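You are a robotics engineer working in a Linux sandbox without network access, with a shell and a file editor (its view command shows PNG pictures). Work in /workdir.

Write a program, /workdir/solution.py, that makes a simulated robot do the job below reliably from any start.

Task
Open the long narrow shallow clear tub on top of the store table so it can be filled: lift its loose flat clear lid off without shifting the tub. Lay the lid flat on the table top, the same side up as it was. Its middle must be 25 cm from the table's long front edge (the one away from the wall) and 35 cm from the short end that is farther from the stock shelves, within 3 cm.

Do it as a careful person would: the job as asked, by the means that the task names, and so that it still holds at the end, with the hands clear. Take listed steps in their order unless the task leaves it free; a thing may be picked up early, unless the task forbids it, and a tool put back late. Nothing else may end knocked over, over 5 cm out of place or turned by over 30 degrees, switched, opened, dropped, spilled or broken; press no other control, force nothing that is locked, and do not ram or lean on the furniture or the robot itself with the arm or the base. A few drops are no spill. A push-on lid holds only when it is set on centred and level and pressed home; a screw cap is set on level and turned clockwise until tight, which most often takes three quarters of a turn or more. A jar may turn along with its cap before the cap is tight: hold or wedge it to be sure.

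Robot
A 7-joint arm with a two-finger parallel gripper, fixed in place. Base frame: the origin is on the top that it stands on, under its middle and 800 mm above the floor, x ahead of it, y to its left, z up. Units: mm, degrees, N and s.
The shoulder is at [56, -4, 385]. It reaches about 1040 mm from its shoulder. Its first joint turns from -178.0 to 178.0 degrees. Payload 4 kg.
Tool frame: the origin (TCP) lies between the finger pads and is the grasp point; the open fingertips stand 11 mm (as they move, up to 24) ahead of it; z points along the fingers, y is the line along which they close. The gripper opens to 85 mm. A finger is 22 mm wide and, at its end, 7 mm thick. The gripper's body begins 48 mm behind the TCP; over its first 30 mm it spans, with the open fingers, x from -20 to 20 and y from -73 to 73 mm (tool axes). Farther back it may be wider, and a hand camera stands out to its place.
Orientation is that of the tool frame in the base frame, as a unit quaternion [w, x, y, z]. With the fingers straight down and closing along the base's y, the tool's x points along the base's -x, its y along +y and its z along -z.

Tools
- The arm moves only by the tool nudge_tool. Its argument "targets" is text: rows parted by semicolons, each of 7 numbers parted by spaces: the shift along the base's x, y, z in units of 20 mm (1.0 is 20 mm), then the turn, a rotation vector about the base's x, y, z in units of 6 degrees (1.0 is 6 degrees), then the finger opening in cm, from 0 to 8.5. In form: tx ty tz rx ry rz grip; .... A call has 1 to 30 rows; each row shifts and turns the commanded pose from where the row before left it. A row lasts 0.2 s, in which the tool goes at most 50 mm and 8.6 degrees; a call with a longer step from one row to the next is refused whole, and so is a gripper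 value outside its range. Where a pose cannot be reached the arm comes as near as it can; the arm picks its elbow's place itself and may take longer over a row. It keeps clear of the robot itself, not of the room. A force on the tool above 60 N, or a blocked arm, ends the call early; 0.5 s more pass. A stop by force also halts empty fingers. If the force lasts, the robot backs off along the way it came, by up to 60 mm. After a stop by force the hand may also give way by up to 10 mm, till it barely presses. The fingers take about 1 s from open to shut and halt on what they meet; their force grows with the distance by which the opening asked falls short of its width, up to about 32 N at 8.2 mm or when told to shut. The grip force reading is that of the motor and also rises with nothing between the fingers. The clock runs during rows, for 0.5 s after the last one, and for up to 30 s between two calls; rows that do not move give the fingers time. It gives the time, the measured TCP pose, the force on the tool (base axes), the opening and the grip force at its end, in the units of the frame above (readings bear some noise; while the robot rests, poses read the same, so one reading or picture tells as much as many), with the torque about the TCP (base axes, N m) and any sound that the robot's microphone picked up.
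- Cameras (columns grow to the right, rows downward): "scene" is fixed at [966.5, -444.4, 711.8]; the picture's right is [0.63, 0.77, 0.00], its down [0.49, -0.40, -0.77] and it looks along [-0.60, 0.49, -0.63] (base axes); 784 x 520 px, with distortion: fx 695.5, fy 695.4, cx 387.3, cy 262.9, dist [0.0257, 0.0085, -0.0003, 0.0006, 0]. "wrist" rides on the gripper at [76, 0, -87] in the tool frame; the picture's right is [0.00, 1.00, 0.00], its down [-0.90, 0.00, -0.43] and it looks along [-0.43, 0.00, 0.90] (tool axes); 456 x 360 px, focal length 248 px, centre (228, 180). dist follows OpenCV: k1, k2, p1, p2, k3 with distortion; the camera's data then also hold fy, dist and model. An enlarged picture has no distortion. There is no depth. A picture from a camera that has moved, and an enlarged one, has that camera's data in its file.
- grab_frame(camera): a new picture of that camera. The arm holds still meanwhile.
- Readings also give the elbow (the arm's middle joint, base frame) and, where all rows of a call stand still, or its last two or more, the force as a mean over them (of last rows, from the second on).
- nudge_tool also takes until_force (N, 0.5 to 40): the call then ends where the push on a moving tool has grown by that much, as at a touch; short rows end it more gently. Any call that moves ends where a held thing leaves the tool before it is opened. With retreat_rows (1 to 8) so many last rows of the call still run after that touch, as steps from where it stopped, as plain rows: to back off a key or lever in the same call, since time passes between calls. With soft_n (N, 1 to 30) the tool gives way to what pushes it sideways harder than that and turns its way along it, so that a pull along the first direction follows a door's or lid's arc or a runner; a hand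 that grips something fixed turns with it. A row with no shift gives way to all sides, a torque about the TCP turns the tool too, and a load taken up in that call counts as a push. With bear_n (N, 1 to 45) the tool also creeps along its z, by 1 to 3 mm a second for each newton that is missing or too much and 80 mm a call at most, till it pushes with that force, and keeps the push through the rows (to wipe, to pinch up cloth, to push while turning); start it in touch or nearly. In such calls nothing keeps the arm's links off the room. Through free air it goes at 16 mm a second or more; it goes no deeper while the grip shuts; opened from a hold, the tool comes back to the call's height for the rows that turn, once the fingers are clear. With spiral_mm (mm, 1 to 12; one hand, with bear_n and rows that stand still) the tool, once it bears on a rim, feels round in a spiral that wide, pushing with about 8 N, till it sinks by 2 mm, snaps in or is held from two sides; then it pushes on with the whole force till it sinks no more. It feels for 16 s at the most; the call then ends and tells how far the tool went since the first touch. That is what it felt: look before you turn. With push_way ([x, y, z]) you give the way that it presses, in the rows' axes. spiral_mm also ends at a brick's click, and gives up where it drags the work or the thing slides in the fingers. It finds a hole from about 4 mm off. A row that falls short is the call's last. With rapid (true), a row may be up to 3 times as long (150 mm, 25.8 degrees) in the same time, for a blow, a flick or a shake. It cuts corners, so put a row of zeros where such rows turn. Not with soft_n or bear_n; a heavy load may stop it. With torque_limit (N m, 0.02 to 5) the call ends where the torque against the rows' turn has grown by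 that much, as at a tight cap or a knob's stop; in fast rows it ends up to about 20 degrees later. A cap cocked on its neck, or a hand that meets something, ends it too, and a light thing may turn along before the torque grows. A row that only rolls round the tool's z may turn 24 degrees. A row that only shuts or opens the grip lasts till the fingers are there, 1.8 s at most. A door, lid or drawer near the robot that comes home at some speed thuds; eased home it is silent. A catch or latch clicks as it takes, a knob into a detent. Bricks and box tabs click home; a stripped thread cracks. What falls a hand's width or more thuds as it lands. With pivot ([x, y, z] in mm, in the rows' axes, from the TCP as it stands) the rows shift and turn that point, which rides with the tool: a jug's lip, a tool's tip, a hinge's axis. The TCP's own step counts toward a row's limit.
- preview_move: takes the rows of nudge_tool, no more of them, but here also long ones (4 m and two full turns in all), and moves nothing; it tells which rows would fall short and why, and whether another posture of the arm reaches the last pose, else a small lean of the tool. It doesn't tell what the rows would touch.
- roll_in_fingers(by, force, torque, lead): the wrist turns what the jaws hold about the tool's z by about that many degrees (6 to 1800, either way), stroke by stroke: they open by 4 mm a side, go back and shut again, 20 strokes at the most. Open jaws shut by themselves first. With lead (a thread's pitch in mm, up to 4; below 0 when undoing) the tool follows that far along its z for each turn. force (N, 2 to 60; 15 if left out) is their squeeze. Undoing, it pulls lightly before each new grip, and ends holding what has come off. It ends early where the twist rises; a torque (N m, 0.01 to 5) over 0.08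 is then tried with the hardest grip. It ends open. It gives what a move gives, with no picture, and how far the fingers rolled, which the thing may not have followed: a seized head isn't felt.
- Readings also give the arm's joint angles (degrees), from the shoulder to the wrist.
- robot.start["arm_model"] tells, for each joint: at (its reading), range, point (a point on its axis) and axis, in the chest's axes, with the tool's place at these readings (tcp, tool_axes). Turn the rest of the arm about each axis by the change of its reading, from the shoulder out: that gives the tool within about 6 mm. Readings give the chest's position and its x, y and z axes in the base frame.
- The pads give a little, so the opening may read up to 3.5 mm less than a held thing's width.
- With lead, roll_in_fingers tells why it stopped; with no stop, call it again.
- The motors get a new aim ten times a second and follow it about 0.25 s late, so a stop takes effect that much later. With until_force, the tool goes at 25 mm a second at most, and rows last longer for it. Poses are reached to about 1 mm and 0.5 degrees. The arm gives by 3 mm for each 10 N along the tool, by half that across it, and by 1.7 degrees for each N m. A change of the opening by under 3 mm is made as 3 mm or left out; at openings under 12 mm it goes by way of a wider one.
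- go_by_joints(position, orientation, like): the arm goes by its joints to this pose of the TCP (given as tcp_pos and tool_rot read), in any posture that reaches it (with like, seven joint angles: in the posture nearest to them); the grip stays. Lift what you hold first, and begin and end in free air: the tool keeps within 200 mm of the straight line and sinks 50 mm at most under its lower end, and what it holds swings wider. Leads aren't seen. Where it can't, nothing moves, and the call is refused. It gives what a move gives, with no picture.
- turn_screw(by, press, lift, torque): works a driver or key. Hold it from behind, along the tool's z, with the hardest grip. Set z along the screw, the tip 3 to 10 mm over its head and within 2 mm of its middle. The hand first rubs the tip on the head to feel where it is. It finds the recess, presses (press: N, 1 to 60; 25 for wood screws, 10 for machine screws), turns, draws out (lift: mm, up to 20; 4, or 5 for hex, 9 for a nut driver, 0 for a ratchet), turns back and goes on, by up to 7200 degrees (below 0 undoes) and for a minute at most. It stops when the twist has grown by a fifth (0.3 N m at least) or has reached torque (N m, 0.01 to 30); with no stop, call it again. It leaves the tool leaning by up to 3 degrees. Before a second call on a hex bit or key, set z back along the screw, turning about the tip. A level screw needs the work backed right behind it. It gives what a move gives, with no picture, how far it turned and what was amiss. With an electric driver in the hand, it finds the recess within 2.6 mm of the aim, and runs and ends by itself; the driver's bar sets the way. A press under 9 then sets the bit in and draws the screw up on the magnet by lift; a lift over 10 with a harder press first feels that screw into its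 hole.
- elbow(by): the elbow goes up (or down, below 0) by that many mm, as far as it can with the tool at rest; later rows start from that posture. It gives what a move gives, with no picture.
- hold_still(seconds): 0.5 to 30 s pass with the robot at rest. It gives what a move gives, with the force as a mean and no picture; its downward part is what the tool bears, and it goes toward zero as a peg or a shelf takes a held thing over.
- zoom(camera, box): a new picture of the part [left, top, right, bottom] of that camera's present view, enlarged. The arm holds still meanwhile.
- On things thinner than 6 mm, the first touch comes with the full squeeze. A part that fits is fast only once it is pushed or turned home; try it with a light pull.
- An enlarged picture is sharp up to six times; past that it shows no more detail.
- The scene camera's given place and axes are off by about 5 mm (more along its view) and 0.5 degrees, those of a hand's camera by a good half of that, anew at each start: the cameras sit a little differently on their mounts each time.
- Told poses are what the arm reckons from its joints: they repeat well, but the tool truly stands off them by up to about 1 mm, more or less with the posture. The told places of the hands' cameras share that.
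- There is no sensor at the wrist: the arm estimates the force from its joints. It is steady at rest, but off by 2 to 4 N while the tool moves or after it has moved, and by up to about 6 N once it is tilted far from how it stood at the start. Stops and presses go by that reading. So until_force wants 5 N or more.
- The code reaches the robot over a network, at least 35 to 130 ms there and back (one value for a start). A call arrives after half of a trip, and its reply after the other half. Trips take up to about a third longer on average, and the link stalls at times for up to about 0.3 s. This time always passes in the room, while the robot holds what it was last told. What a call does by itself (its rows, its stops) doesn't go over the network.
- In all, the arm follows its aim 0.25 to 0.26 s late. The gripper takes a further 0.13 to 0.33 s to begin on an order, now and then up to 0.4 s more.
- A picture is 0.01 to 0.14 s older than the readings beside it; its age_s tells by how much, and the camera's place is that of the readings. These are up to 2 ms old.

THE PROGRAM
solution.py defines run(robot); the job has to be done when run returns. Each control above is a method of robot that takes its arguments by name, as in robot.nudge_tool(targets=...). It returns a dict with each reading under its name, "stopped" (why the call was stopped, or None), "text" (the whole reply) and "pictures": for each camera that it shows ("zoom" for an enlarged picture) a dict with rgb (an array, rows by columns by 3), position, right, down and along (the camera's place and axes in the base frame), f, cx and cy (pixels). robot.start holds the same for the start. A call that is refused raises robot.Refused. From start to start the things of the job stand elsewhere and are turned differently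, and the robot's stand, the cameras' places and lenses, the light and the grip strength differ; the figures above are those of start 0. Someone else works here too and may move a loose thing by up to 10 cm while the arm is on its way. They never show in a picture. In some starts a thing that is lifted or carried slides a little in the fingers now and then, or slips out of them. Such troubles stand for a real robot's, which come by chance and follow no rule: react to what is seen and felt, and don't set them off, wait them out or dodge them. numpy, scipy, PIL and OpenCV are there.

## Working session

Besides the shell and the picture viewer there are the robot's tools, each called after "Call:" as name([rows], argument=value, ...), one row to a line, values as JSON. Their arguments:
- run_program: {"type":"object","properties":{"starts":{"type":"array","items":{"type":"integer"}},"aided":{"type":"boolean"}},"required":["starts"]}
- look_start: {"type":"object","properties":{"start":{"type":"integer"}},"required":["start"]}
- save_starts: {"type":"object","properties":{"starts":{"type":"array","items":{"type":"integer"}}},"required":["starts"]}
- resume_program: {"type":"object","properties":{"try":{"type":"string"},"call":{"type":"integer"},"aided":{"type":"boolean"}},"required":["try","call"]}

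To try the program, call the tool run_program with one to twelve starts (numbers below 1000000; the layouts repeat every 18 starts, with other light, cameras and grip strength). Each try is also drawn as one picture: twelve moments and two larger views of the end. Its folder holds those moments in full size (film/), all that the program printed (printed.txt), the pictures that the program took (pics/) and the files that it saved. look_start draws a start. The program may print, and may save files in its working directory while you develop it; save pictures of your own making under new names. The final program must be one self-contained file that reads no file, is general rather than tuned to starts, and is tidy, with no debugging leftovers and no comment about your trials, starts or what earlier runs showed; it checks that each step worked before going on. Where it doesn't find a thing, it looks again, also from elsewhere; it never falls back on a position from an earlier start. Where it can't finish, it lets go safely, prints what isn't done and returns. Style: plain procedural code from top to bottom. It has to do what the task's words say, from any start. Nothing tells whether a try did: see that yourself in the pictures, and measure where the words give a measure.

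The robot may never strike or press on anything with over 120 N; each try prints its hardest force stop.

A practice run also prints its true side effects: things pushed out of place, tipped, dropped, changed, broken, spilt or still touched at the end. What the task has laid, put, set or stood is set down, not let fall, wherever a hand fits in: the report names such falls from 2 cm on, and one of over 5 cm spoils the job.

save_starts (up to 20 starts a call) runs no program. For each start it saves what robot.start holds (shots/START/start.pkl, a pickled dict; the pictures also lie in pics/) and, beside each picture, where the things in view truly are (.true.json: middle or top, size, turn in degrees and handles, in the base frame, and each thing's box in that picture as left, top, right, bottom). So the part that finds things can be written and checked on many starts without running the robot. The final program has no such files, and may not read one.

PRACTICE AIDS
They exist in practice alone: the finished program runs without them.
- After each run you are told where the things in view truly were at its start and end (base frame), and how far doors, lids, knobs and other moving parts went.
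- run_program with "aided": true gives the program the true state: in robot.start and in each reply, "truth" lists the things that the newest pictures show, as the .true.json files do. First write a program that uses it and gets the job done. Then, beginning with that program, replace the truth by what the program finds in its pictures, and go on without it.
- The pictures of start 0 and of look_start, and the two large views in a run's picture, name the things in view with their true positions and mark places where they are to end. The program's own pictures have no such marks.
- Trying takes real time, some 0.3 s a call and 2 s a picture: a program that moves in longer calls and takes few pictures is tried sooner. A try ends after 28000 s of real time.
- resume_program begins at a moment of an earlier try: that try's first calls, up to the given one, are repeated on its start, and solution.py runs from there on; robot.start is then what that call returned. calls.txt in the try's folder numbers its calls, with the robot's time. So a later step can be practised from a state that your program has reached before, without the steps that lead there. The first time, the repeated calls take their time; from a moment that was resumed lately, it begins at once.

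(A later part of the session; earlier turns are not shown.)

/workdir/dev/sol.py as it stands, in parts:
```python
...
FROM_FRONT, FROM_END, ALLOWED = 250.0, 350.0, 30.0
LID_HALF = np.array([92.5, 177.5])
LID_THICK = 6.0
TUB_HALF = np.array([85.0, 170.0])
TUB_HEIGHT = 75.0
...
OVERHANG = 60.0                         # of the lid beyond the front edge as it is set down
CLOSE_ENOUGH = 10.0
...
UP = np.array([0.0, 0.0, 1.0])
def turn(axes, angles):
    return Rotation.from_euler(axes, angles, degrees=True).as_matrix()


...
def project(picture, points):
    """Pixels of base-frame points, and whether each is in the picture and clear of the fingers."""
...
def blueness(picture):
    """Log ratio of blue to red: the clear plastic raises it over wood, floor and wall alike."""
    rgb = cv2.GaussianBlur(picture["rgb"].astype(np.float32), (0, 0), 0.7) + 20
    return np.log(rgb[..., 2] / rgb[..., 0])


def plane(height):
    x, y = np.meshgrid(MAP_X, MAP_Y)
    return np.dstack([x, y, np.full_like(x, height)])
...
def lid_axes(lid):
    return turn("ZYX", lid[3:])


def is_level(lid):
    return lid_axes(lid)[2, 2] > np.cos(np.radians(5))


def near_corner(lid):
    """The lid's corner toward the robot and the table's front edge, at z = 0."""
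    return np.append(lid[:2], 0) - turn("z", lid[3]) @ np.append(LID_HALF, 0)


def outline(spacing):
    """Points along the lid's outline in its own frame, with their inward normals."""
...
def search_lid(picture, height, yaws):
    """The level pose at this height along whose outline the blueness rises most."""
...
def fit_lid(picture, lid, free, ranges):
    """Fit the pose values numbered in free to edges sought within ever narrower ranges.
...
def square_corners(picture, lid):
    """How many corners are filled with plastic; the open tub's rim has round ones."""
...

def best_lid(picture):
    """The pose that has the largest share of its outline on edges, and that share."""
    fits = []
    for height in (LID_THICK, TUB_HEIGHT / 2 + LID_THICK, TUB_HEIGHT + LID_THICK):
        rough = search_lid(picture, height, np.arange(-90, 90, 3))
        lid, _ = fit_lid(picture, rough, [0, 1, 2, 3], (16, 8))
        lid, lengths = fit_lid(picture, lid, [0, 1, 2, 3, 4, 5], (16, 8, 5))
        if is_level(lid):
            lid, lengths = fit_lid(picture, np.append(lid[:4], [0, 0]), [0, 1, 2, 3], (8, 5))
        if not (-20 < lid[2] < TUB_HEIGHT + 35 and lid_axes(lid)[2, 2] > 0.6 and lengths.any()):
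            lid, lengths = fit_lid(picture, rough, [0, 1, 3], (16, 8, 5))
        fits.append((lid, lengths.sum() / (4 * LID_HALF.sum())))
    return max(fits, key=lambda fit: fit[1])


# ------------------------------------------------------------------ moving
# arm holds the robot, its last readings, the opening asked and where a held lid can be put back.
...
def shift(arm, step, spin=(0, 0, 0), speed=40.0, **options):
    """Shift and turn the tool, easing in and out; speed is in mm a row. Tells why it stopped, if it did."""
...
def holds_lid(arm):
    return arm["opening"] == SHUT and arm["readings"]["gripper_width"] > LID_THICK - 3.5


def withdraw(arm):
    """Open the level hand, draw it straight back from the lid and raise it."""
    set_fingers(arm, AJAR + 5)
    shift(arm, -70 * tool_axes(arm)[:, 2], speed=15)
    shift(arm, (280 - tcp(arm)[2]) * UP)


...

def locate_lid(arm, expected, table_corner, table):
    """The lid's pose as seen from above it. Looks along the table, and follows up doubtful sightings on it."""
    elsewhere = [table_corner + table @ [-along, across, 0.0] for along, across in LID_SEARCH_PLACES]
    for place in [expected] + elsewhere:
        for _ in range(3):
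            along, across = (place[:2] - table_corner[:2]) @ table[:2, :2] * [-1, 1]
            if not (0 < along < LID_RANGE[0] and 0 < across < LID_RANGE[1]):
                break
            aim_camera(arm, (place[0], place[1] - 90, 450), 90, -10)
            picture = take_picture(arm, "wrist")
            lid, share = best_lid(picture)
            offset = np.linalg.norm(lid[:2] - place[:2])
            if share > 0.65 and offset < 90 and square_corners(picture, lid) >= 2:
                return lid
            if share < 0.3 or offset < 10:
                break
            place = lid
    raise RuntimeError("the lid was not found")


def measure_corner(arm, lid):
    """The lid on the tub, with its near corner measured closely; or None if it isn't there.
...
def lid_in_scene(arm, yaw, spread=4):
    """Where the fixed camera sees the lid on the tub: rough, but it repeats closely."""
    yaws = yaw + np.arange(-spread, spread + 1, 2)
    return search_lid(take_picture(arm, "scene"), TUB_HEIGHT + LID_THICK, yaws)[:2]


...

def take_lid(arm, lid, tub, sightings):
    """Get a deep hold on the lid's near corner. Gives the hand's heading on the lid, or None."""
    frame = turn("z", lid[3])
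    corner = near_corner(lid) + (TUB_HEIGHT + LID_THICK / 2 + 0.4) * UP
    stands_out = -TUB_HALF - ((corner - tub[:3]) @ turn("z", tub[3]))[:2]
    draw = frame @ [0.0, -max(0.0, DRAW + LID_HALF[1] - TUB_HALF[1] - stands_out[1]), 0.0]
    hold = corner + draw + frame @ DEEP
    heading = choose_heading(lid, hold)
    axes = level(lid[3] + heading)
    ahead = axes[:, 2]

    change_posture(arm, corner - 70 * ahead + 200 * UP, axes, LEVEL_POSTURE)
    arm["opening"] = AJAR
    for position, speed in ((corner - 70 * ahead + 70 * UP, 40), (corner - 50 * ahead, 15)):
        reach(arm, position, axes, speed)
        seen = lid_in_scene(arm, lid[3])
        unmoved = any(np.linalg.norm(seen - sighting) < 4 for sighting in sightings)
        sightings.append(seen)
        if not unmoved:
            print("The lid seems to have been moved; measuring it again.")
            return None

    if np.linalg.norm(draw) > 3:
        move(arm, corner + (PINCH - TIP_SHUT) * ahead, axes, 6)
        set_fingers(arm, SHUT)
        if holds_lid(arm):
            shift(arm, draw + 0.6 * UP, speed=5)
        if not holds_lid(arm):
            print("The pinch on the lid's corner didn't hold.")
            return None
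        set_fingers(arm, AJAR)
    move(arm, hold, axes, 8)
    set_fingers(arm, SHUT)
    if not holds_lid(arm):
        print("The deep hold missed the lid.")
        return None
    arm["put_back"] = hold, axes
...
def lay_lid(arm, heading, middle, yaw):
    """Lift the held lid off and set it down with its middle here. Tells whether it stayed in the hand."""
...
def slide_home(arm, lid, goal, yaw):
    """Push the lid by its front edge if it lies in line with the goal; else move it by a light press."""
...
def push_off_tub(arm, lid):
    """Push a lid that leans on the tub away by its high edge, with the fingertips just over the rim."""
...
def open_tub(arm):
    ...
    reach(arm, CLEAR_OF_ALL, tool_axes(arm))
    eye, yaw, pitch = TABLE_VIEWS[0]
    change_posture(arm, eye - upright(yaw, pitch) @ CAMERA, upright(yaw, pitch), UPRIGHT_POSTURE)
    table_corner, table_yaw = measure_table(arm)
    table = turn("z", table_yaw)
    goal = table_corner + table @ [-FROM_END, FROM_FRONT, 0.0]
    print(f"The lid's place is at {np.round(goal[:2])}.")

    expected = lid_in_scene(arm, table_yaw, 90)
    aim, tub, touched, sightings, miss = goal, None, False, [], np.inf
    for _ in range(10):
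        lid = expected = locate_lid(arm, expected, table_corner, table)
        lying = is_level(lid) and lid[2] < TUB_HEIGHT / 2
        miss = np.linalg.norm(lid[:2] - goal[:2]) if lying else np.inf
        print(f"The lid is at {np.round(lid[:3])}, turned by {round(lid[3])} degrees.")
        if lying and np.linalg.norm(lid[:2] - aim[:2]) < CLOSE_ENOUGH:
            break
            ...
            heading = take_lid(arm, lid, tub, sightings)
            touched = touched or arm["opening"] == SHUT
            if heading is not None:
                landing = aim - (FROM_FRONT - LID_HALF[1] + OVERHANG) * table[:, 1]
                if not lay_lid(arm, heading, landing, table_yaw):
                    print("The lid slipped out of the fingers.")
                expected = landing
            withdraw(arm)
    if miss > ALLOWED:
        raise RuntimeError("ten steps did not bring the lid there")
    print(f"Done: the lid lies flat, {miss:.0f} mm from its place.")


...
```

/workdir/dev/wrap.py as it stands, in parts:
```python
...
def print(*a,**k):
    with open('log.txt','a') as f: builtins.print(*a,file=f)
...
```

Call:
run_program(starts=[2028,2029,2030,2031,2032,2033,36012,45013,54014,63015,72016,81017])

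```text
start 2028: the program ran to its end; ended at 105 s after 45 calls; force stops 0; side effects: none; picture: runs/019_start2028/film.png
truly, at the start (base frame, mm): tub lid middle [635.0, 0.0, 78.0], turned 180.0 degrees; store table top [250.0, -52.0, 0.0], turned 0.0 degrees; clear tub middle [635.0, 0.0, 38.0], turned 180.0 degrees
truly, at the end (base frame, mm): tub lid middle [378.0, 0.0, 3.0], turned -180.0 degrees; store table top [250.0, -52.0, 0.0], turned 0.0 degrees; clear tub middle [635.0, 0.0, 38.0], turned 180.0 degrees
The lid's place is at [377.   0.].
The lid is at [637.   2.  85.], turned by 0 degrees.
The lid is at [ 381. -131.   10.], turned by 0 degrees.
The lid is at [380.   0.  10.], turned by 0 degrees.
Done: the lid lies flat, 3 mm from its place.

start 2029: the program ran to its end; ended at 123 s after 47 calls; force stops 0; side effects: none; picture: runs/019_start2029/film.png
truly, at the start (base frame, mm): tub lid middle [650.0, 171.0, 78.0], turned 180.0 degrees; store table top [300.0, 48.0, 0.0], turned 0.0 degrees
truly, at the end (base frame, mm): tub lid middle [422.0, 95.0, 3.0], turned 180.0 degrees; store table top [300.0, 48.0, 0.0], turned 0.0 degrees; clear tub middle [650.0, 171.0, 38.0], turned 180.0 degrees
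The lid's place is at [422.  95.].
The lid is at [652. 171.  72.], turned by 0 degrees.
The lid is at [425. -39.   0.], turned by 0 degrees.
The lid is at [425.  95.   1.], turned by 0 degrees.
Done: the lid lies flat, 2 mm from its place.

start 2030: the program ran to its end; ended at 118 s after 45 calls; force stops 0; side effects: none; picture: runs/019_start2030/film.png
truly, at the start (base frame, mm): tub lid middle [650.0, 105.0, 78.0], turned 180.0 degrees; store table top [300.0, -2.0, 0.0], turned 0.0 degrees; clear tub middle [650.0, 105.0, 38.0], turned 180.0 degrees
truly, at the end (base frame, mm): tub lid middle [421.0, 47.0, 3.0], turned 180.0 degrees; store table top [300.0, -2.0, 0.0], turned 0.0 degrees; clear tub middle [650.0, 105.0, 38.0], turned 180.0 degrees
The lid's place is at [420.  48.].
The lid is at [651. 105.  73.], turned by 0 degrees.
The lid is at [420. -87.  -1.], turned by 0 degrees.
The lid is at [421.  47.  -1.], turned by 0 degrees.
Done: the lid lies flat, 2 mm from its place.

start 2031: the program ran to its end; ended at 116 s after 45 calls; force stops 0; side effects: none; picture: runs/019_start2031/film.png
truly, at the start (base frame, mm): tub lid middle [711.0, 100.0, 78.0], turned 180.0 degrees; store table top [300.0, 48.0, 0.0], turned 0.0 degrees; clear tub middle [711.0, 100.0, 38.0], turned 180.0 degrees
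truly, at the end (base frame, mm): tub lid middle [426.0, 93.0, 3.0], turned 179.0 degrees; store table top [300.0, 48.0, 0.0], turned 0.0 degrees; clear tub middle [711.0, 100.0, 38.0], turned 180.0 degrees
The lid's place is at [426.  94.].
The lid is at [713.  97.  81.], turned by 0 degrees.
The lid is at [425. -43.   6.], turned by 0 degrees.
The lid is at [426.  90.   6.], turned by -1 degrees.
Done: the lid lies flat, 4 mm from its place.

start 2032: the program ran to its end; ended at 116 s after 45 calls; force stops 0; side effects: none; picture: runs/019_start2032/film.png
truly, at the start (base frame, mm): tub lid middle [650.0, 105.0, 78.0], turned 180.0 degrees; store table top [300.0, -2.0, 0.0], turned 0.0 degrees; clear tub middle [650.0, 105.0, 38.0], turned 180.0 degrees
truly, at the end (base frame, mm): tub lid middle [421.0, 46.0, 3.0], turned -179.0 degrees; store table top [300.0, -2.0, 0.0], turned 0.0 degrees; clear tub middle [650.0, 105.0, 38.0], turned 180.0 degrees
The lid's place is at [421.  47.].
The lid is at [651. 105.  78.], turned by 0 degrees.
The lid is at [423. -88.   6.], turned by 0 degrees.
The lid is at [421.  46.   6.], turned by 1 degrees.
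Done: the lid lies flat, 1 mm from its place.

start 2033: the program ran to its end; ended at 117 s after 45 calls; force stops 0; side effects: none; picture: runs/019_start2033/film.png
truly, at the start (base frame, mm): tub lid middle [711.0, 100.0, 78.0], turned 180.0 degrees; store table top [300.0, 48.0, 0.0], turned 0.0 degrees
truly, at the end (base frame, mm): tub lid middle [422.0, 92.0, 3.0], turned 179.0 degrees; store table top [300.0, 48.0, 0.0], turned 0.0 degrees; clear tub middle [711.0, 100.0, 38.0], turned 180.0 degrees
The lid's place is at [421.  91.].
The lid is at [708.  95.  80.], turned by 0 degrees.
The lid is at [418. -47.   7.], turned by -1 degrees.
The lid is at [417.  86.   7.], turned by -1 degrees.
Done: the lid lies flat, 7 mm from its place.

start 36012: the program ran to its end; ended at 106 s after 45 calls; force stops 0; side effects: none; picture: runs/019_start36012/film.png
truly, at the start (base frame, mm): tub lid middle [635.0, 0.0, 78.0], turned 180.0 degrees; store table top [250.0, -52.0, 0.0], turned 0.0 degrees; clear tub middle [635.0, 0.0, 38.0], turned 180.0 degrees
truly, at the end (base frame, mm): tub lid middle [371.0, 1.0, 3.0], turned -179.0 degrees; store table top [250.0, -52.0, 0.0], turned 0.0 degrees; clear tub middle [635.0, 0.0, 38.0], turned 180.0 degrees
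The lid's place is at [373.   2.].
The lid is at [637.   1.  78.], turned by 0 degrees.
The lid is at [ 375. -133.    4.], turned by 1 degrees.
The lid is at [373.   0.   4.], turned by 1 degrees.
Done: the lid lies flat, 1 mm from its place.

start 45013: the program ran to its end; ended at 110 s after 45 calls; force stops 0; side effects: none; picture: runs/019_start45013/film.png
truly, at the start (base frame, mm): tub lid middle [650.0, 171.0, 78.0], turned 180.0 degrees; store table top [300.0, 48.0, 0.0], turned 0.0 degrees; clear tub middle [650.0, 171.0, 38.0], turned 180.0 degrees
truly, at the end (base frame, mm): tub lid middle [424.0, 89.0, 3.0], turned -180.0 degrees; store table top [300.0, 48.0, 0.0], turned 0.0 degrees; clear tub middle [650.0, 171.0, 38.0], turned 180.0 degrees
The lid's place is at [425.  90.].
The lid is at [653. 165.  71.], turned by 0 degrees.
The lid is at [426. -49.  -1.], turned by 0 degrees.
The lid is at [427.  84.  -1.], turned by 0 degrees.
Done: the lid lies flat, 6 mm from its place.

start 54014: the program ran to its end; ended at 103 s after 45 calls; force stops 0; side effects: none; picture: runs/019_start54014/film.png
truly, at the start (base frame, mm): tub lid middle [650.0, 105.0, 78.0], turned 180.0 degrees; store table top [300.0, -2.0, 0.0], turned 0.0 degrees; clear tub middle [650.0, 105.0, 38.0], turned 180.0 degrees
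truly, at the end (base frame, mm): tub lid middle [422.0, 51.0, 3.0], turned 180.0 degrees; store table top [300.0, -2.0, 0.0], turned 0.0 degrees; clear tub middle [650.0, 105.0, 38.0], turned 180.0 degrees
The lid's place is at [423.  49.].
The lid is at [650. 107.  73.], turned by 0 degrees.
The lid is at [419. -81.   1.], turned by 0 degrees.
The lid is at [422.  53.   1.], turned by -1 degrees.
Done: the lid lies flat, 4 mm from its place.

start 63015: the program ran to its end; ended at 110 s after 45 calls; force stops 0; side effects: none; picture: runs/019_start63015/film.png
truly, at the start (base frame, mm): tub lid middle [711.0, 100.0, 78.0], turned 180.0 degrees; store table top [300.0, 48.0, 0.0], turned 0.0 degrees; clear tub middle [711.0, 100.0, 38.0], turned 180.0 degrees
truly, at the end (base frame, mm): tub lid middle [420.0, 95.0, 3.0], turned -180.0 degrees; store table top [300.0, 48.0, 0.0], turned 0.0 degrees; clear tub middle [711.0, 100.0, 38.0], turned 180.0 degrees
The lid's place is at [421.  96.].
The lid is at [714. 101.  73.], turned by 0 degrees.
The lid is at [423. -36.  -2.], turned by 1 degrees.
The lid is at [423.  97.  -1.], turned by 0 degrees.
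Done: the lid lies flat, 2 mm from its place.

start 72016: the program ran to its end; ended at 117 s after 45 calls; force stops 0; side effects: none; picture: runs/019_start72016/film.png
truly, at the start (base frame, mm): tub lid middle [650.0, 105.0, 78.0], turned 180.0 degrees; store table top [300.0, -2.0, 0.0], turned 0.0 degrees; clear tub middle [650.0, 105.0, 38.0], turned 180.0 degrees
truly, at the end (base frame, mm): tub lid middle [422.0, 49.0, 3.0], turned -180.0 degrees; store table top [300.0, -2.0, 0.0], turned 0.0 degrees; clear tub middle [650.0, 105.0, 38.0], turned 180.0 degrees
The lid's place is at [422.  50.].
The lid is at [650. 107.  76.], turned by 0 degrees.
The lid is at [422. -82.   4.], turned by 0 degrees.
The lid is at [422.  50.   4.], turned by 0 degrees.
Done: the lid lies flat, 0 mm from its place.

start 81017: the program ran to its end; ended at 119 s after 45 calls; force stops 0; side effects: none; picture: runs/019_start81017/film.png
truly, at the start (base frame, mm): tub lid middle [711.0, 100.0, 78.0], turned 180.0 degrees; store table top [300.0, 48.0, 0.0], turned 0.0 degrees; clear tub middle [711.0, 100.0, 38.0], turned 180.0 degrees
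truly, at the end (base frame, mm): tub lid middle [425.0, 95.0, 3.0], turned 180.0 degrees; store table top [300.0, 48.0, 0.0], turned 0.0 degrees; clear tub middle [711.0, 100.0, 38.0], turned 180.0 degrees
The lid's place is at [425.  95.].
The lid is at [715. 100.  76.], turned by 0 degrees.
The lid is at [428. -40.   1.], turned by 0 degrees.
The lid is at [428.  95.   2.], turned by 0 degrees.
Done: the lid lies flat, 3 mm from its place.
```

View /workdir/runs/018_start2021/film.png

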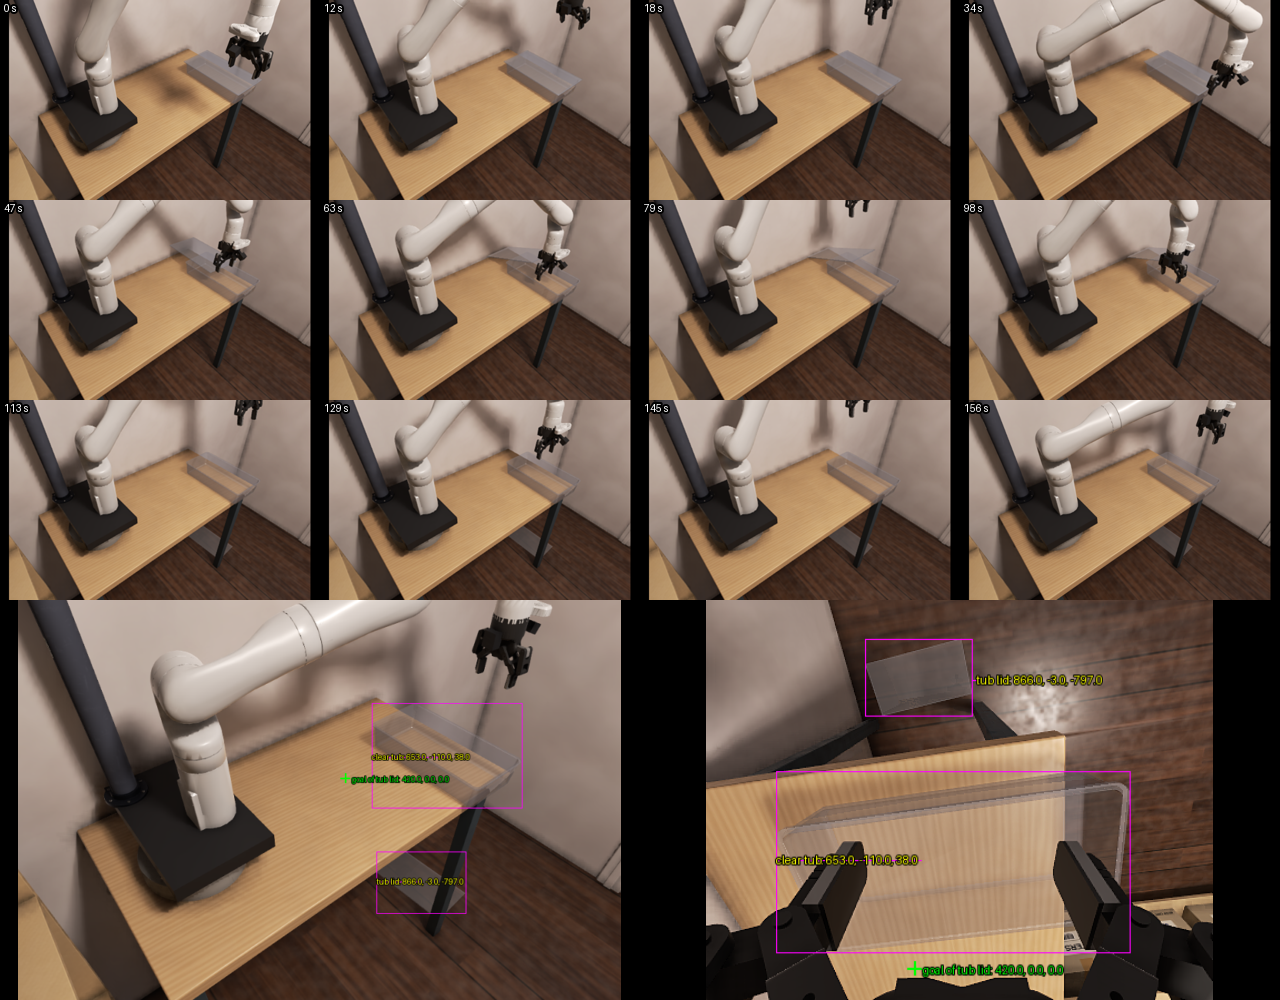

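```bash
cd /workdir/runs/018_start2021 && cat calls.txt | tr '\n' ';'; echo; ls pics film; cat printed.txt
```

```text
1 2.4 s nudge_tool;2 7.0 s go_by_joints;3 7.9 s nudge_tool;4 8.0 s grab_frame;5 12.2 s nudge_tool;6 12.3 s grab_frame;7 12.4 s grab_frame;8 17.9 s nudge_tool;9 18.0 s grab_frame;10 21.2 s nudge_tool;11 21.2 s grab_frame;12 26.3 s nudge_tool;13 30.3 s nudge_tool;14 34.3 s nudge_tool;15 36.1 s nudge_tool;16 41.1 s nudge_tool;17 46.1 s nudge_tool;18 47.5 s nudge_tool;19 49.1 s nudge_tool;20 50.9 s nudge_tool;21 51.0 s grab_frame;22 55.9 s nudge_tool;23 59.9 s nudge_tool;24 63.0 s nudge_tool;25 64.3 s nudge_tool;26 66.1 s nudge_tool;27 69.3 s nudge_tool;28 69.4 s grab_frame;29 73.7 s nudge_tool;30 73.8 s grab_frame;31 79.2 s nudge_tool;32 79.3 s grab_frame;33 83.2 s nudge_tool;34 83.3 s grab_frame;35 90.0 s nudge_tool;36 94.0 s nudge_tool;37 98.0 s nudge_tool;38 99.8 s nudge_tool;39 105.6 s nudge_tool;40 107.0 s nudge_tool;41 108.8 s nudge_tool;42 112.9 s nudge_tool;43 113.0 s grab_frame;44 118.0 s nudge_tool;45 121.9 s nudge_tool;46 125.9 s nudge_tool;47 127.3 s nudge_tool;48 128.9 s nudge_tool;49 132.1 s nudge_tool;50 132.2 s grab_frame;51 137.3 s nudge_tool;52 137.4 s grab_frame;53 140.7 s nudge_tool;54 140.8 s grab_frame;55 144.8 s nudge_tool;56 144.9 s grab_frame;57 148.8 s nudge_tool;58 148.9 s grab_frame;59 155.3 s nudge_tool;60 156.4 s nudge_tool;
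film:
00_0s.png
01_12s.png
02_18s.png
03_34s.png
04_47s.png
05_63s.png
06_79s.png
07_98s.png
08_113s.png
09_129s.png
10_145s.png
11_156s.png

pics:
000_scene.json
000_scene.png
000_wrist.json
000_wrist.png
005_wrist.json
005_wrist.png
008_wrist.json
008_wrist.png
009_scene.json
009_scene.png
012_wrist.json
012_wrist.png
014_wrist.json
014_wrist.png
028_wrist.json
028_wrist.png
038_wrist.json
038_wrist.png
040_wrist.json
040_wrist.png
043_wrist.json
043_wrist.png
045_wrist.json
045_wrist.png
058_wrist.json
058_wrist.png
067_wrist.json
067_wrist.png
070_wrist.json
070_wrist.png
072_wrist.json
072_wrist.png
075_wrist.json
075_wrist.png
077_wrist.json
077_wrist.png
The lid's place is at [426.  -5.].
The lid is at [ 656. -106.   86.], turned by 1 degrees.
The lid is at [ 666. -126.   -6.], turned by 0 degrees.
The lid is at [ 669. -134.   -6.], turned by 0 degrees.
The lid is at [666. -99. -13.], turned by 0 degrees.
The lid is at [ 665. -129.   -6.], turned by 0 degrees.
Not done: laying the lid at its place (the hand can't get to [ 791. -130.  208.]).
```

```bash
cd /workdir && head -c 600 runs/018_start2021/pics/014_wrist.json; echo; cat > dev/loadpic.py <<'EOF'
import json,numpy as np
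from PIL import Image
def load(png):
    j=json.load(open(png[:-4]+'.json')); j=j.get('camera',j) if isinstance(j.get('camera'),dict) else j
    p={k:(np.array(v) if isinstance(v,list) else v) for k,v in j.items()}
    p['rgb']=np.array(Image.open(png).convert('RGB')); p['on_hand']='scene' not in png
    return p
EOF
cat > /tmp/t10.py <<'EOF'
import sys,numpy as np,cv2
sys.path.insert(0,'/workdir/dev'); import sol; from loadpic import load
np.set_printoptions(suppress=True,linewidth=200)
ims=[]
for n in ('012','014','028','070'):
    p=load('/workdir/runs/018_start2021/pics/%s_wrist.png'%n)
    l,s=sol.best_lid(p); print(n,l.round(1),round(s,2),sol.square_corners(p,l))
    im=p['rgb'][...,::-1].copy()
    pts,_=sol.outline(12); c,r,_=sol.project(p,l[:3]+pts@sol.lid_axes(l).T)
    for a,b in zip(c,r): cv2.circle(im,(int(a+.5),int(b+.5)),1,(0,0,255),-1)
    b=sol.blueness(p); b=np.clip((b+0.7)*255/0.8,0,255).astype(np.uint8)
    ims.append(np.vstack([im,cv2.cvtColor(b,cv2.COLOR_GRAY2BGR)])[:,50:406])
cv2.imwrite('/tmp/m.png',np.hstack(ims))
EOF
python /tmp/t10.py
```

```text
{"position": [657.1, -198.7, 450.2], "right": [-1.0, 0.0035, -0.001], "down": [0.0031, 0.9637, 0.2667], "along": [0.0019, 0.2667, -0.9638], "f": 247.6, "cx": 228.0, "cy": 180.0, "age_s": 0.03}
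012 [ 657.2 -107.6   91.9   -0.     0.     0. ] 0.68 1
014 [ 656.3 -105.6   85.9    1.3    0.8   -5.6] 0.68 3
028 [ 666.5 -125.8   -5.7    0.1    0.     0. ] 0.8 3
070 [ 660.1 -106.1   73.3    0.9    1.8   -4.8] 0.66 0
```

View /tmp/m.png

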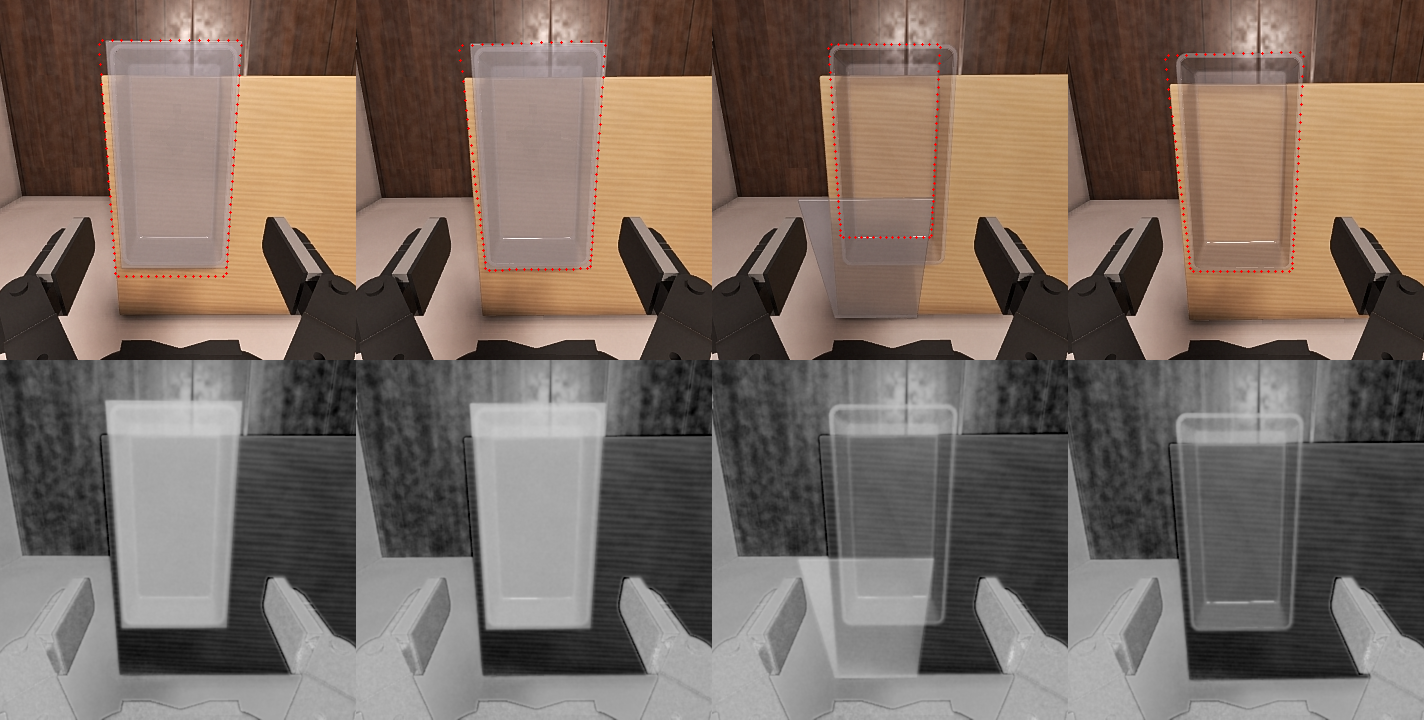

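```bash
cd /workdir && cat > /tmp/t11.py <<'EOF'
import sys,numpy as np,cv2
sys.path.insert(0,'/workdir/dev'); import sol; from loadpic import load
np.set_printoptions(suppress=True,linewidth=200)
p=load('/workdir/runs/018_start2021/pics/014_wrist.png')
b=sol.blueness(p)
for row in (100,140,230):
    c=int(152+(row-75)*0.085)
    print(row,p['rgb'][row,c-4:c+14,0],p['rgb'][row,c-4:c+14,2]); print(b[row,c-4:c+14].round(2))
# the rough pose and stages
r=sol.search_lid(p,81,np.arange(-90,90,3)); print(r)
l,L=sol.fit_lid(p,r,[0,1,2,3],(16,8)); print(l.round(1),L)
l,L=sol.fit_lid(p,r,[0,1,2,3],(8,5)); print(l.round(1),L)
EOF
python /tmp/t11.py
```

```text
100 [ 73  76  80  80  78  72  70  70  66  95 218 227 219 218 218 215 212 183] [ 42  44  47  46  41  36  35  35  26  39 139 139 130 130 128 127 129 114]
[-0.41 -0.4  -0.41 -0.43 -0.47 -0.49 -0.49 -0.52 -0.62 -0.58 -0.44 -0.44 -0.46 -0.47 -0.47 -0.47 -0.45 -0.4 ]
140 [ 71  64  69  74  79  79  73  66  62  63 205 215 208 207 207 203 199 161] [ 40  35  38  38  40  40  36  32  23   8 127 122 113 112 113 111 113  92]
[-0.43 -0.43 -0.44 -0.47 -0.49 -0.5  -0.51 -0.54 -0.66 -0.66 -0.49 -0.5  -0.53 -0.54 -0.53 -0.52 -0.5  -0.43]
230 [169 167 166 163 159 156 154 156 159 173 190 186 184 183 177 147 167 158] [130 128 128 125 122 120 117 115 104  97 100  91  88  90  92  79 116 120]
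[-0.23 -0.23 -0.23 -0.23 -0.23 -0.23 -0.24 -0.28 -0.37 -0.48 -0.55 -0.59 -0.61 -0.59 -0.55 -0.47 -0.33 -0.24]
[ 652.5 -112.5   81.     0.     0.     0. ]
[ 652.3 -111.3   74.6    0.1    0.     0. ] [290. 350. 160. 180.]
[ 652.3 -111.3   74.5    0.2    0.     0. ] [315. 350. 160. 180.]
```

```bash
cd /workdir/dev && cp sol.py sol_v2.py && python - <<'EOF'
s=open('sol.py').read()
def rep(a,b):
    global s
    assert a in s,a
    s=s.replace(a,b)

rep('''    """Log ratio of blue to red: the clear plastic raises it over wood, floor and wall alike."""
    rgb = cv2.GaussianBlur(picture["rgb"].astype(np.float32), (0, 0), 0.7) + 20
    return np.log(rgb[..., 2] / rgb[..., 0])
''','''    """Log ratio of blue to red: the clear plastic raises it over wood, floor and wall alike.

    Thin dark lines, which a sharpening camera draws along bright edges, are filled in.
    """
    rgb = cv2.GaussianBlur(picture["rgb"].astype(np.float32), (0, 0), 0.7) + 20
    return cv2.morphologyEx(np.log(rgb[..., 2] / rgb[..., 0]), cv2.MORPH_CLOSE, np.ones((3, 3), np.uint8))
''')

rep(s[s.index('def is_level'):s.index('def near_corner')],'''def resting(lid, tub):
    """How a lid in this pose rests, or None if it can't. While tub is None, the lid hasn't left the tub."""
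    drop = np.abs(lid_axes(lid)[2, :2]) @ LID_HALF
    if drop < 1 and abs(lid[2] - TUB_HEIGHT - LID_THICK) < 20:
        return "on the tub"
    if tub is None or np.all(np.abs((lid[:3] - tub[:3]) @ turn("z", tub[3]))[:2] < TUB_HALF):
        return None
    if abs(lid[2] - drop - LID_THICK) > 20:
        return None
    if drop < 1:
        return "lying"
    return "leaning" if 30 < drop < TUB_HEIGHT else None


''')

rep(s[s.index('def best_lid'):s.index('# ------------------------------------------------------------------ moving')],'''def best_lid(picture, tub):
    """Of the poses in which the lid can rest, the one with most of its outline on edges, and that share."""
    fits = []
    for height in [TUB_HEIGHT] if tub is None else [TUB_HEIGHT, TUB_HEIGHT / 2, 0.0]:
        rough = search_lid(picture, height + LID_THICK, np.arange(-90, 90, 3))
        fits.append(fit_lid(picture, rough, [0, 1, 3], (8, 5)))
        fits.append(fit_lid(picture, rough, [0, 1, 2, 3], (8, 5)))
        fits.append(fit_lid(picture, rough, [0, 1, 2, 3], (16, 8, 5)))
        if tub is not None:
            fits.append(fit_lid(picture, fits[-1][0], [0, 1, 2, 3, 4, 5], (16, 8, 5)))
    lid, lengths = max((fit for fit in fits if resting(fit[0], tub)), key=lambda fit: fit[1].sum())
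    return lid, lengths.sum() / (4 * LID_HALF.sum())


''')

rep('def locate_lid(arm, expected, table_corner, table):','def locate_lid(arm, expected, table_corner, table, tub):')
rep('lid, share = best_lid(picture)','lid, share = best_lid(picture, tub)')

rep('''def take_lid(arm, lid, tub, sightings):
    """Get a deep hold on the lid's near corner. Gives the hand's heading on the lid, or None."""
''','''def take_lid(arm, lid, known):
    """Get a deep hold on the lid's near corner. Gives the hand's heading on the lid, or None."""
    tub = lid if known["tub"] is None else known["tub"]     # an untouched lid is centred on the tub
''')
rep('''for sighting in sightings)
        sightings.append(seen)''','''for sighting in known["sightings"])
        known["sightings"].append(seen)''')
rep('''        if holds_lid(arm):
            shift(arm, draw + 0.6 * UP, speed=5)
''','''        if holds_lid(arm):
            known["tub"] = tub
            shift(arm, draw + 0.6 * UP, speed=5)
''')

a=s.index('    expected = lid_in_scene(arm, table_yaw, 90)'); b=s.index('    if miss > ALLOWED:')
s=s[:a]+'''    known = {"tub": None, "sightings": []}
    expected, aim, miss = lid_in_scene(arm, table_yaw, 90), goal, np.inf
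    for _ in range(10):
        lid = expected = locate_lid(arm, expected, table_corner, table, known["tub"])
        state = resting(lid, known["tub"])
        print(f"The lid is {state} at {np.round(lid[:2])}, turned by {round(lid[3])} degrees.")
        miss = np.linalg.norm(lid[:2] - goal[:2]) if state == "lying" else np.inf
        if state == "lying":
            if np.linalg.norm(lid[:2] - aim[:2]) < CLOSE_ENOUGH:
                break
            slide_home(arm, lid, aim, table_yaw)
            expected = aim
        elif state == "leaning":
            push_off_tub(arm, lid)
        else:
            known["sightings"].append(lid_in_scene(arm, lid[3]))
            lid = measure_corner(arm, lid)
            if lid is None:
                continue
            heading = take_lid(arm, lid, known)
            if heading is not None:
                # If the tub stands close to the goal, aim a little away from it.
                gap = (known["tub"][:3] - goal) @ table[:, 0] - TUB_HALF[0] - LID_HALF[0]
                aim = goal + np.clip(gap - 10, -ALLOWED / 2, 0) * table[:, 0]
                expected = aim - (FROM_FRONT - LID_HALF[1] + OVERHANG) * table[:, 1]
                if not lay_lid(arm, heading, expected, table_yaw):
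                    print("The lid slipped out of the fingers.")
            withdraw(arm)
'''+s[b:]
open('sol.py','w').write(s)
EOF
cat > /tmp/t12.py <<'EOF'
import sys,pickle,glob,numpy as np,cv2
sys.path.insert(0,'/workdir/dev'); import sol; from loadpic import load
from multiprocessing import Pool
np.set_printoptions(suppress=True,linewidth=200)
def job(f):
    cv2.setNumThreads(1)
    out=[]; D=pickle.load(open(f,'rb')); t0=np.array(D[0]['truth']['tub lid']['centre'])
    for d in D:
        if d['tag'] in('locate_lid','look_over') and d['cam']=='wrist' and d['pic']['rgb'].any():
            p=dict(d['pic'],on_hand=True); t=np.array(d['truth']['tub lid']['centre'])+[0,0,3]
            place=np.array(p['position'][:2])+[0,90]
            tub=None if np.linalg.norm(t[:2]-t0[:2])<2 else np.array([t0[0],t0[1],81,0,0,0])
            l,s=sol.best_lid(p,tub)
            out.append((f.split('/')[-2],d['n'],t,np.linalg.norm(place-t[:2]),l[:3]-t,s,sol.square_corners(p,l),sol.resting(l,tub),np.linalg.norm(place-l[:2])))
    return out
fs=sorted(sum([glob.glob('/workdir/runs/%s_*/data.pkl'%r) for r in sys.argv[1:]],[]))
with Pool(2) as P: R=sum(P.map(job,fs),[])
for name,sel in (('on the tub',lambda z:z>70),('leaning',lambda z:20<z<70),('lying',lambda z:z<20)):
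    rr=[r for r in R if sel(r[2][2]) and r[3]<90]
    print(name,len(rr),'lowest shares',np.round(sorted(r[5] for r in rr)[:8],2),'corners',np.bincount([r[6] for r in rr]),'max err',np.abs([r[4] for r in rr]).max(0).round(1),'state wrong',sum(r[7]!=name for r in rr))
for r in R:
    if r[3]>=90 or r[5]<0.75 or r[6]<3: print(r[0],r[1],r[2],round(r[3]),r[4].round(0),round(r[5],2),r[6],r[7],'ACC' if r[5]>.65 and r[6]>=2 and r[8]<90 else '')
for n,tub in (('012',None),('014',None),('028',np.array([650,-108,81,0,0,0.])),('070',np.array([650,-108,81,0,0,0.])),('077',np.array([650,-108,81,0,0,0.]))):
    p=load('/workdir/runs/018_start2021/pics/%s_wrist.png'%n)
    l,s=sol.best_lid(p,tub); print(n,l.round(1),round(s,2),sol.square_corners(p,l),sol.resting(l,tub))
EOF
time timeout 570 python /tmp/t12.py 013 014 016
```

```text
on the tub 41 lowest shares [0.82 0.82 0.83 0.83 0.83 0.83 0.84 0.84] corners [ 0  0  1 14 26] max err [5.2 6.5 9.6] state wrong 0
leaning 7 lowest shares [0.79 0.81 0.82 0.84 0.88 0.89 0.9 ] corners [0 0 0 5 2] max err [3.2 7.4 5.5] state wrong 0
lying 50 lowest shares [0.76 0.76 0.88 0.88 0.92 0.95 0.96 0.97] corners [ 0  0  0  4 46] max err [5.  6.8 7.6] state wrong 0
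013_start10 32 [ 518. -136.    6.] 91 [ 4. -0. -1.] 0.83 2 lying 
013_start16 32 [492. -16.  46.] 100 [ 1. -2. -4.] 0.77 3 leaning 
013_start4 32 [519. -78.   6.] 98 [ 2. -1. -4.] 0.83 3 lying 
013_start5 33 [ 577. -140.   81.] 153 [ 3. -2.  0.] 0.7 3 on the tub 
014_start15 11 [711. 100.  81.] 265 [ 7. -5. -8.] 0.41 1 on the tub 
014_start15 13 [711. 100.  81.] 153 [ 2. -3. -2.] 0.56 2 on the tub 
014_start7 11 [600.  91.  81.] 215 [-10.   2.   4.] 0.5 1 on the tub 
016_start0 32 [624.  -6.  81.] 240 [1. 2. 0.] 0.51 3 on the tub 
016_start0 34 [624.  -6.  81.] 1 [-3.  2.  3.] 0.82 2 on the tub ACC
016_start15 33 [677.  68.  81.] 274 [-248. -311.  -75.] 0.43 1 lying 
016_start15 35 [677.  68.  81.] 405 [-300. -431.    0.] 0.5 1 on the tub 
016_start15 37 [677.  68.  81.] 526 [-336. -470.    4.] 0.52 1 on the tub 
016_start2 34 [598. -23.  81.] 183 [ 5. -4.  0.] 0.59 2 on the tub 
016_start4 33 [669.  17.  81.] 267 [-240. -317.  -76.] 0.48 1 lying 
016_start4 35 [669.  17.  81.] 397 [-290. -429.    2.] 0.47 1 on the tub 
016_start4 37 [669.  17.  81.] 532 [-326. -469.    0.] 0.47 1 on the tub 
012 [ 652.5 -111.3   74.8    0.2    0.     0. ] 0.98 4 on the tub
014 [ 652.3 -111.2   74.4    0.2    0.     0. ] 0.91 4 on the tub
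028 [ 646.6 -120.8   81.     0.1    0.     0. ] 0.46 0 on the tub
070 [ 650.  -121.9   79.3    0.     0.     0. ] 0.46 0 on the tub
077 [ 653.9 -111.8   64.3    0.2    0.     0. ] 0.63 0 on the tub
real	2m27.042s
user	4m13.173s
sys	0m3.193s
```

```bash
cd /workdir/dev && sed -i 's/abs(lid\[2\] - TUB_HEIGHT - LID_THICK) < 20/abs(lid[2] - TUB_HEIGHT - LID_THICK) < 25/; s/abs(lid\[2\] - drop - LID_THICK) > 20/abs(lid[2] - drop - LID_THICK) > 25/' sol.py && grep -n 'is_level\|LID_THICK) [<>] 2' sol.py; cp sol.py ../solution.py
```

```text
155:    if drop < 1 and abs(lid[2] - TUB_HEIGHT - LID_THICK) < 25:
159:    if abs(lid[2] - drop - LID_THICK) > 25:
```

Call:
run_program(starts=[2021,3605,3623,3641,3659,3677,3601,3619,3608,3626,3611,3629])

```text
start 2021: the program ran to its end; ended at 109 s after 46 calls; force stops 0; side effects: none; picture: runs/020_start2021/film.png
truly, at the start (base frame, mm): tub lid middle [650.0, -108.0, 78.0], turned 180.0 degrees; store table top [300.0, -52.0, 0.0], turned 0.0 degrees; clear tub middle [650.0, -108.0, 38.0], turned 180.0 degrees
truly, at the end (base frame, mm): tub lid middle [426.0, -4.0, 3.0], turned -180.0 degrees; store table top [300.0, -52.0, 0.0], turned 0.0 degrees; clear tub middle [650.0, -108.0, 38.0], turned 180.0 degrees
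The lid's place is at [426.  -5.].
The lid is on the tub at [ 652. -111.], turned by 0 degrees.
The lid is lying at [ 424. -139.], turned by 2 degrees.
The lid is lying at [429.  -7.], turned by 0 degrees.
Done: the lid lies flat, 4 mm from its place.

start 3605: the program ran to its end; ended at 117 s after 46 calls; force stops 0; side effects: none; picture: runs/020_start3605/film.png
truly, at the start (base frame, mm): tub lid middle [650.0, -108.0, 78.0], turned 180.0 degrees; store table top [300.0, -52.0, 0.0], turned 0.0 degrees; clear tub middle [650.0, -108.0, 38.0], turned 180.0 degrees
truly, at the end (base frame, mm): tub lid middle [422.0, 0.0, 3.0], turned -180.0 degrees; store table top [300.0, -52.0, 0.0], turned 0.0 degrees; clear tub middle [650.0, -108.0, 38.0], turned 180.0 degrees
The lid's place is at [425.   0.].
The lid is on the tub at [ 653. -107.], turned by 0 degrees.
The lid is lying at [ 426. -134.], turned by 0 degrees.
The lid is lying at [425.   0.], turned by 0 degrees.
Done: the lid lies flat, 0 mm from its place.

start 3623: the program ran to its end; ended at 107 s after 45 calls; force stops 0; side effects: none; picture: runs/020_start3623/film.png
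truly, at the start (base frame, mm): tub lid middle [650.0, -108.0, 78.0], turned 180.0 degrees; store table top [300.0, -52.0, 0.0], turned 0.0 degrees; clear tub middle [650.0, -108.0, 38.0], turned 180.0 degrees
truly, at the end (base frame, mm): tub lid middle [419.0, 3.0, 3.0], turned -179.0 degrees; store table top [300.0, -52.0, 0.0], turned 0.0 degrees; clear tub middle [650.0, -108.0, 38.0], turned 180.0 degrees
The lid's place is at [421.   3.].
The lid is on the tub at [ 654. -104.], turned by 0 degrees.
The lid is lying at [ 424. -126.], turned by 1 degrees.
The lid is lying at [422.   7.], turned by 1 degrees.
Done: the lid lies flat, 4 mm from its place.

start 3641: the program ran to its end; ended at 110 s after 46 calls; force stops 0; side effects: none; picture: runs/020_start3641/film.png
truly, at the start (base frame, mm): tub lid middle [650.0, -108.0, 78.0], turned 180.0 degrees; store table top [300.0, -52.0, 0.0], turned 0.0 degrees; clear tub middle [650.0, -108.0, 38.0], turned 180.0 degrees
truly, at the end (base frame, mm): tub lid middle [425.0, 0.0, 3.0], turned -180.0 degrees; store table top [300.0, -52.0, 0.0], turned 0.0 degrees; clear tub middle [650.0, -108.0, 38.0], turned 180.0 degrees
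The lid's place is at [425.   0.].
The lid is on the tub at [ 652. -106.], turned by 0 degrees.
The lid is lying at [ 426. -132.], turned by 0 degrees.
The lid is lying at [427.   0.], turned by 0 degrees.
Done: the lid lies flat, 2 mm from its place.

start 3659: the program ran to its end; ended at 117 s after 46 calls; force stops 0; side effects: none; picture: runs/020_start3659/film.png
truly, at the start (base frame, mm): tub lid middle [650.0, -108.0, 78.0], turned 180.0 degrees; store table top [300.0, -52.0, 0.0], turned 0.0 degrees; clear tub middle [650.0, -108.0, 38.0], turned 180.0 degrees
truly, at the end (base frame, mm): tub lid middle [426.0, -5.0, 3.0], turned -180.0 degrees; store table top [300.0, -52.0, 0.0], turned 0.0 degrees; clear tub middle [650.0, -108.0, 38.0], turned 180.0 degrees
The lid's place is at [425.  -5.].
The lid is on the tub at [ 651. -111.], turned by 0 degrees.
The lid is lying at [ 429. -141.], turned by -1 degrees.
The lid is lying at [426.  -8.], turned by 0 degrees.
Done: the lid lies flat, 4 mm from its place.

start 3677: the program ran to its end; ended at 109 s after 46 calls; force stops 0; side effects: none; picture: runs/020_start3677/film.png
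truly, at the start (base frame, mm): tub lid middle [650.0, -108.0, 78.0], turned 180.0 degrees; store table top [300.0, -52.0, 0.0], turned 0.0 degrees; clear tub middle [650.0, -108.0, 38.0], turned 180.0 degrees
truly, at the end (base frame, mm): tub lid middle [427.0, -2.0, 3.0], turned 180.0 degrees; store table top [300.0, -52.0, 0.0], turned 0.0 degrees; clear tub middle [650.0, -108.0, 38.0], turned 180.0 degrees
The lid's place is at [424.  -2.].
The lid is on the tub at [ 651. -109.], turned by 0 degrees.
The lid is lying at [ 426. -136.], turned by 0 degrees.
The lid is lying at [427.  -3.], turned by 0 degrees.
Done: the lid lies flat, 3 mm from its place.

start 3601: the program ran to its end; ended at 110 s after 46 calls; force stops 0; side effects: none; picture: runs/020_start3601/film.png
truly, at the start (base frame, mm): tub lid middle [650.0, -75.0, 78.0], turned 180.0 degrees; store table top [300.0, -52.0, 0.0], turned 0.0 degrees; clear tub middle [650.0, -75.0, 38.0], turned 180.0 degrees
truly, at the end (base frame, mm): tub lid middle [426.0, -2.0, 3.0], turned 180.0 degrees; store table top [300.0, -52.0, 0.0], turned 0.0 degrees; clear tub middle [650.0, -75.0, 38.0], turned 180.0 degrees
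The lid's place is at [423.  -2.].
The lid is on the tub at [651. -76.], turned by 0 degrees.
The lid is lying at [ 424. -134.], turned by 0 degrees.
The lid is lying at [426.  -2.], turned by 0 degrees.
Done: the lid lies flat, 3 mm from its place.

start 3619: the program ran to its end; ended at 119 s after 45 calls; force stops 0; side effects: none; picture: runs/020_start3619/film.png
truly, at the start (base frame, mm): tub lid middle [650.0, -75.0, 78.0], turned 180.0 degrees; store table top [300.0, -52.0, 0.0], turned 0.0 degrees; clear tub middle [650.0, -75.0, 38.0], turned 180.0 degrees
truly, at the end (base frame, mm): tub lid middle [418.0, 2.0, 3.0], turned -180.0 degrees; store table top [300.0, -52.0, 0.0], turned 0.0 degrees; clear tub middle [650.0, -75.0, 38.0], turned 180.0 degrees
The lid's place is at [421.   3.].
The lid is on the tub at [649. -71.], turned by 0 degrees.
The lid is lying at [ 417. -127.], turned by 0 degrees.
The lid is lying at [417.   6.], turned by 0 degrees.
Done: the lid lies flat, 6 mm from its place.

start 3608: the program ran to its end; ended at 111 s after 46 calls; force stops 0; side effects: none; picture: runs/020_start3608/film.png
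truly, at the start (base frame, mm): tub lid middle [650.0, -72.0, 78.0], turned 180.0 degrees; store table top [300.0, -52.0, 0.0], turned 0.0 degrees; clear tub middle [650.0, -72.0, 38.0], turned 180.0 degrees
truly, at the end (base frame, mm): tub lid middle [424.0, -3.0, 3.0], turned -179.0 degrees; store table top [300.0, -52.0, 0.0], turned 0.0 degrees; clear tub middle [650.0, -72.0, 38.0], turned 180.0 degrees
The lid's place is at [426.  -4.].
The lid is on the tub at [650. -76.], turned by 0 degrees.
The lid is lying at [ 429. -141.], turned by 0 degrees.
The lid is lying at [425.  -7.], turned by 1 degrees.
Done: the lid lies flat, 4 mm from its place.

start 3626: the program ran to its end; ended at 175 s after 76 calls; force stops 0; side effects: none; picture: runs/020_start3626/film.png
truly, at the start (base frame, mm): tub lid middle [650.0, -72.0, 78.0], turned 180.0 degrees; store table top [300.0, -52.0, 0.0], turned 0.0 degrees; clear tub middle [650.0, -72.0, 38.0], turned 180.0 degrees
truly, at the end (base frame, mm): tub lid middle [425.0, -3.0, 3.0], turned 180.0 degrees; store table top [300.0, -52.0, 0.0], turned 0.0 degrees; clear tub middle [650.0, -72.0, 38.0], turned 180.0 degrees
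The lid's place is at [425.  -3.].
The lid is on the tub at [652. -70.], turned by 0 degrees.
The lid seems to have been moved; measuring it again.
The lid is on the tub at [652. -70.], turned by 0 degrees.
The lid seems to have been moved; measuring it again.
The lid is on the tub at [652. -70.], turned by 0 degrees.
The lid is lying at [ 426. -137.], turned by 0 degrees.
The lid is lying at [426.  -3.], turned by 0 degrees.
Done: the lid lies flat, 2 mm from its place.

start 3611: the program ran to its end; ended at 119 s after 46 calls; force stops 0; side effects: none; picture: runs/020_start3611/film.png
truly, at the start (base frame, mm): tub lid middle [600.0, -17.0, 78.0], turned 180.0 degrees; store table top [250.0, -2.0, 0.0], turned 0.0 degrees; clear tub middle [600.0, -17.0, 38.0], turned 180.0 degrees
truly, at the end (base frame, mm): tub lid middle [375.0, 49.0, 3.0], turned 180.0 degrees; store table top [250.0, -2.0, 0.0], turned 0.0 degrees; clear tub middle [600.0, -17.0, 38.0], turned 180.0 degrees
The lid's place is at [377.  50.].
The lid is on the tub at [600. -16.], turned by 0 degrees.
The lid is lying at [373. -82.], turned by 0 degrees.
The lid is lying at [374.  51.], turned by -1 degrees.
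Done: the lid lies flat, 3 mm from its place.

start 3629: the program ran to its end; ended at 102 s after 44 calls; force stops 0; side effects: none; picture: runs/020_start3629/film.png
truly, at the start (base frame, mm): tub lid middle [600.0, -17.0, 78.0], turned 180.0 degrees; store table top [250.0, -2.0, 0.0], turned 0.0 degrees; clear tub middle [600.0, -17.0, 38.0], turned 180.0 degrees
truly, at the end (base frame, mm): tub lid middle [378.0, 45.0, 3.0], turned -180.0 degrees; store table top [250.0, -2.0, 0.0], turned 0.0 degrees; clear tub middle [600.0, -17.0, 38.0], turned 180.0 degrees
The lid's place is at [377.  46.].
The lid is on the tub at [603. -15.], turned by 0 degrees.
The lid is lying at [382. -87.], turned by 1 degrees.
The lid is lying at [380.  44.], turned by 1 degrees.
Done: the lid lies flat, 4 mm from its place.
```

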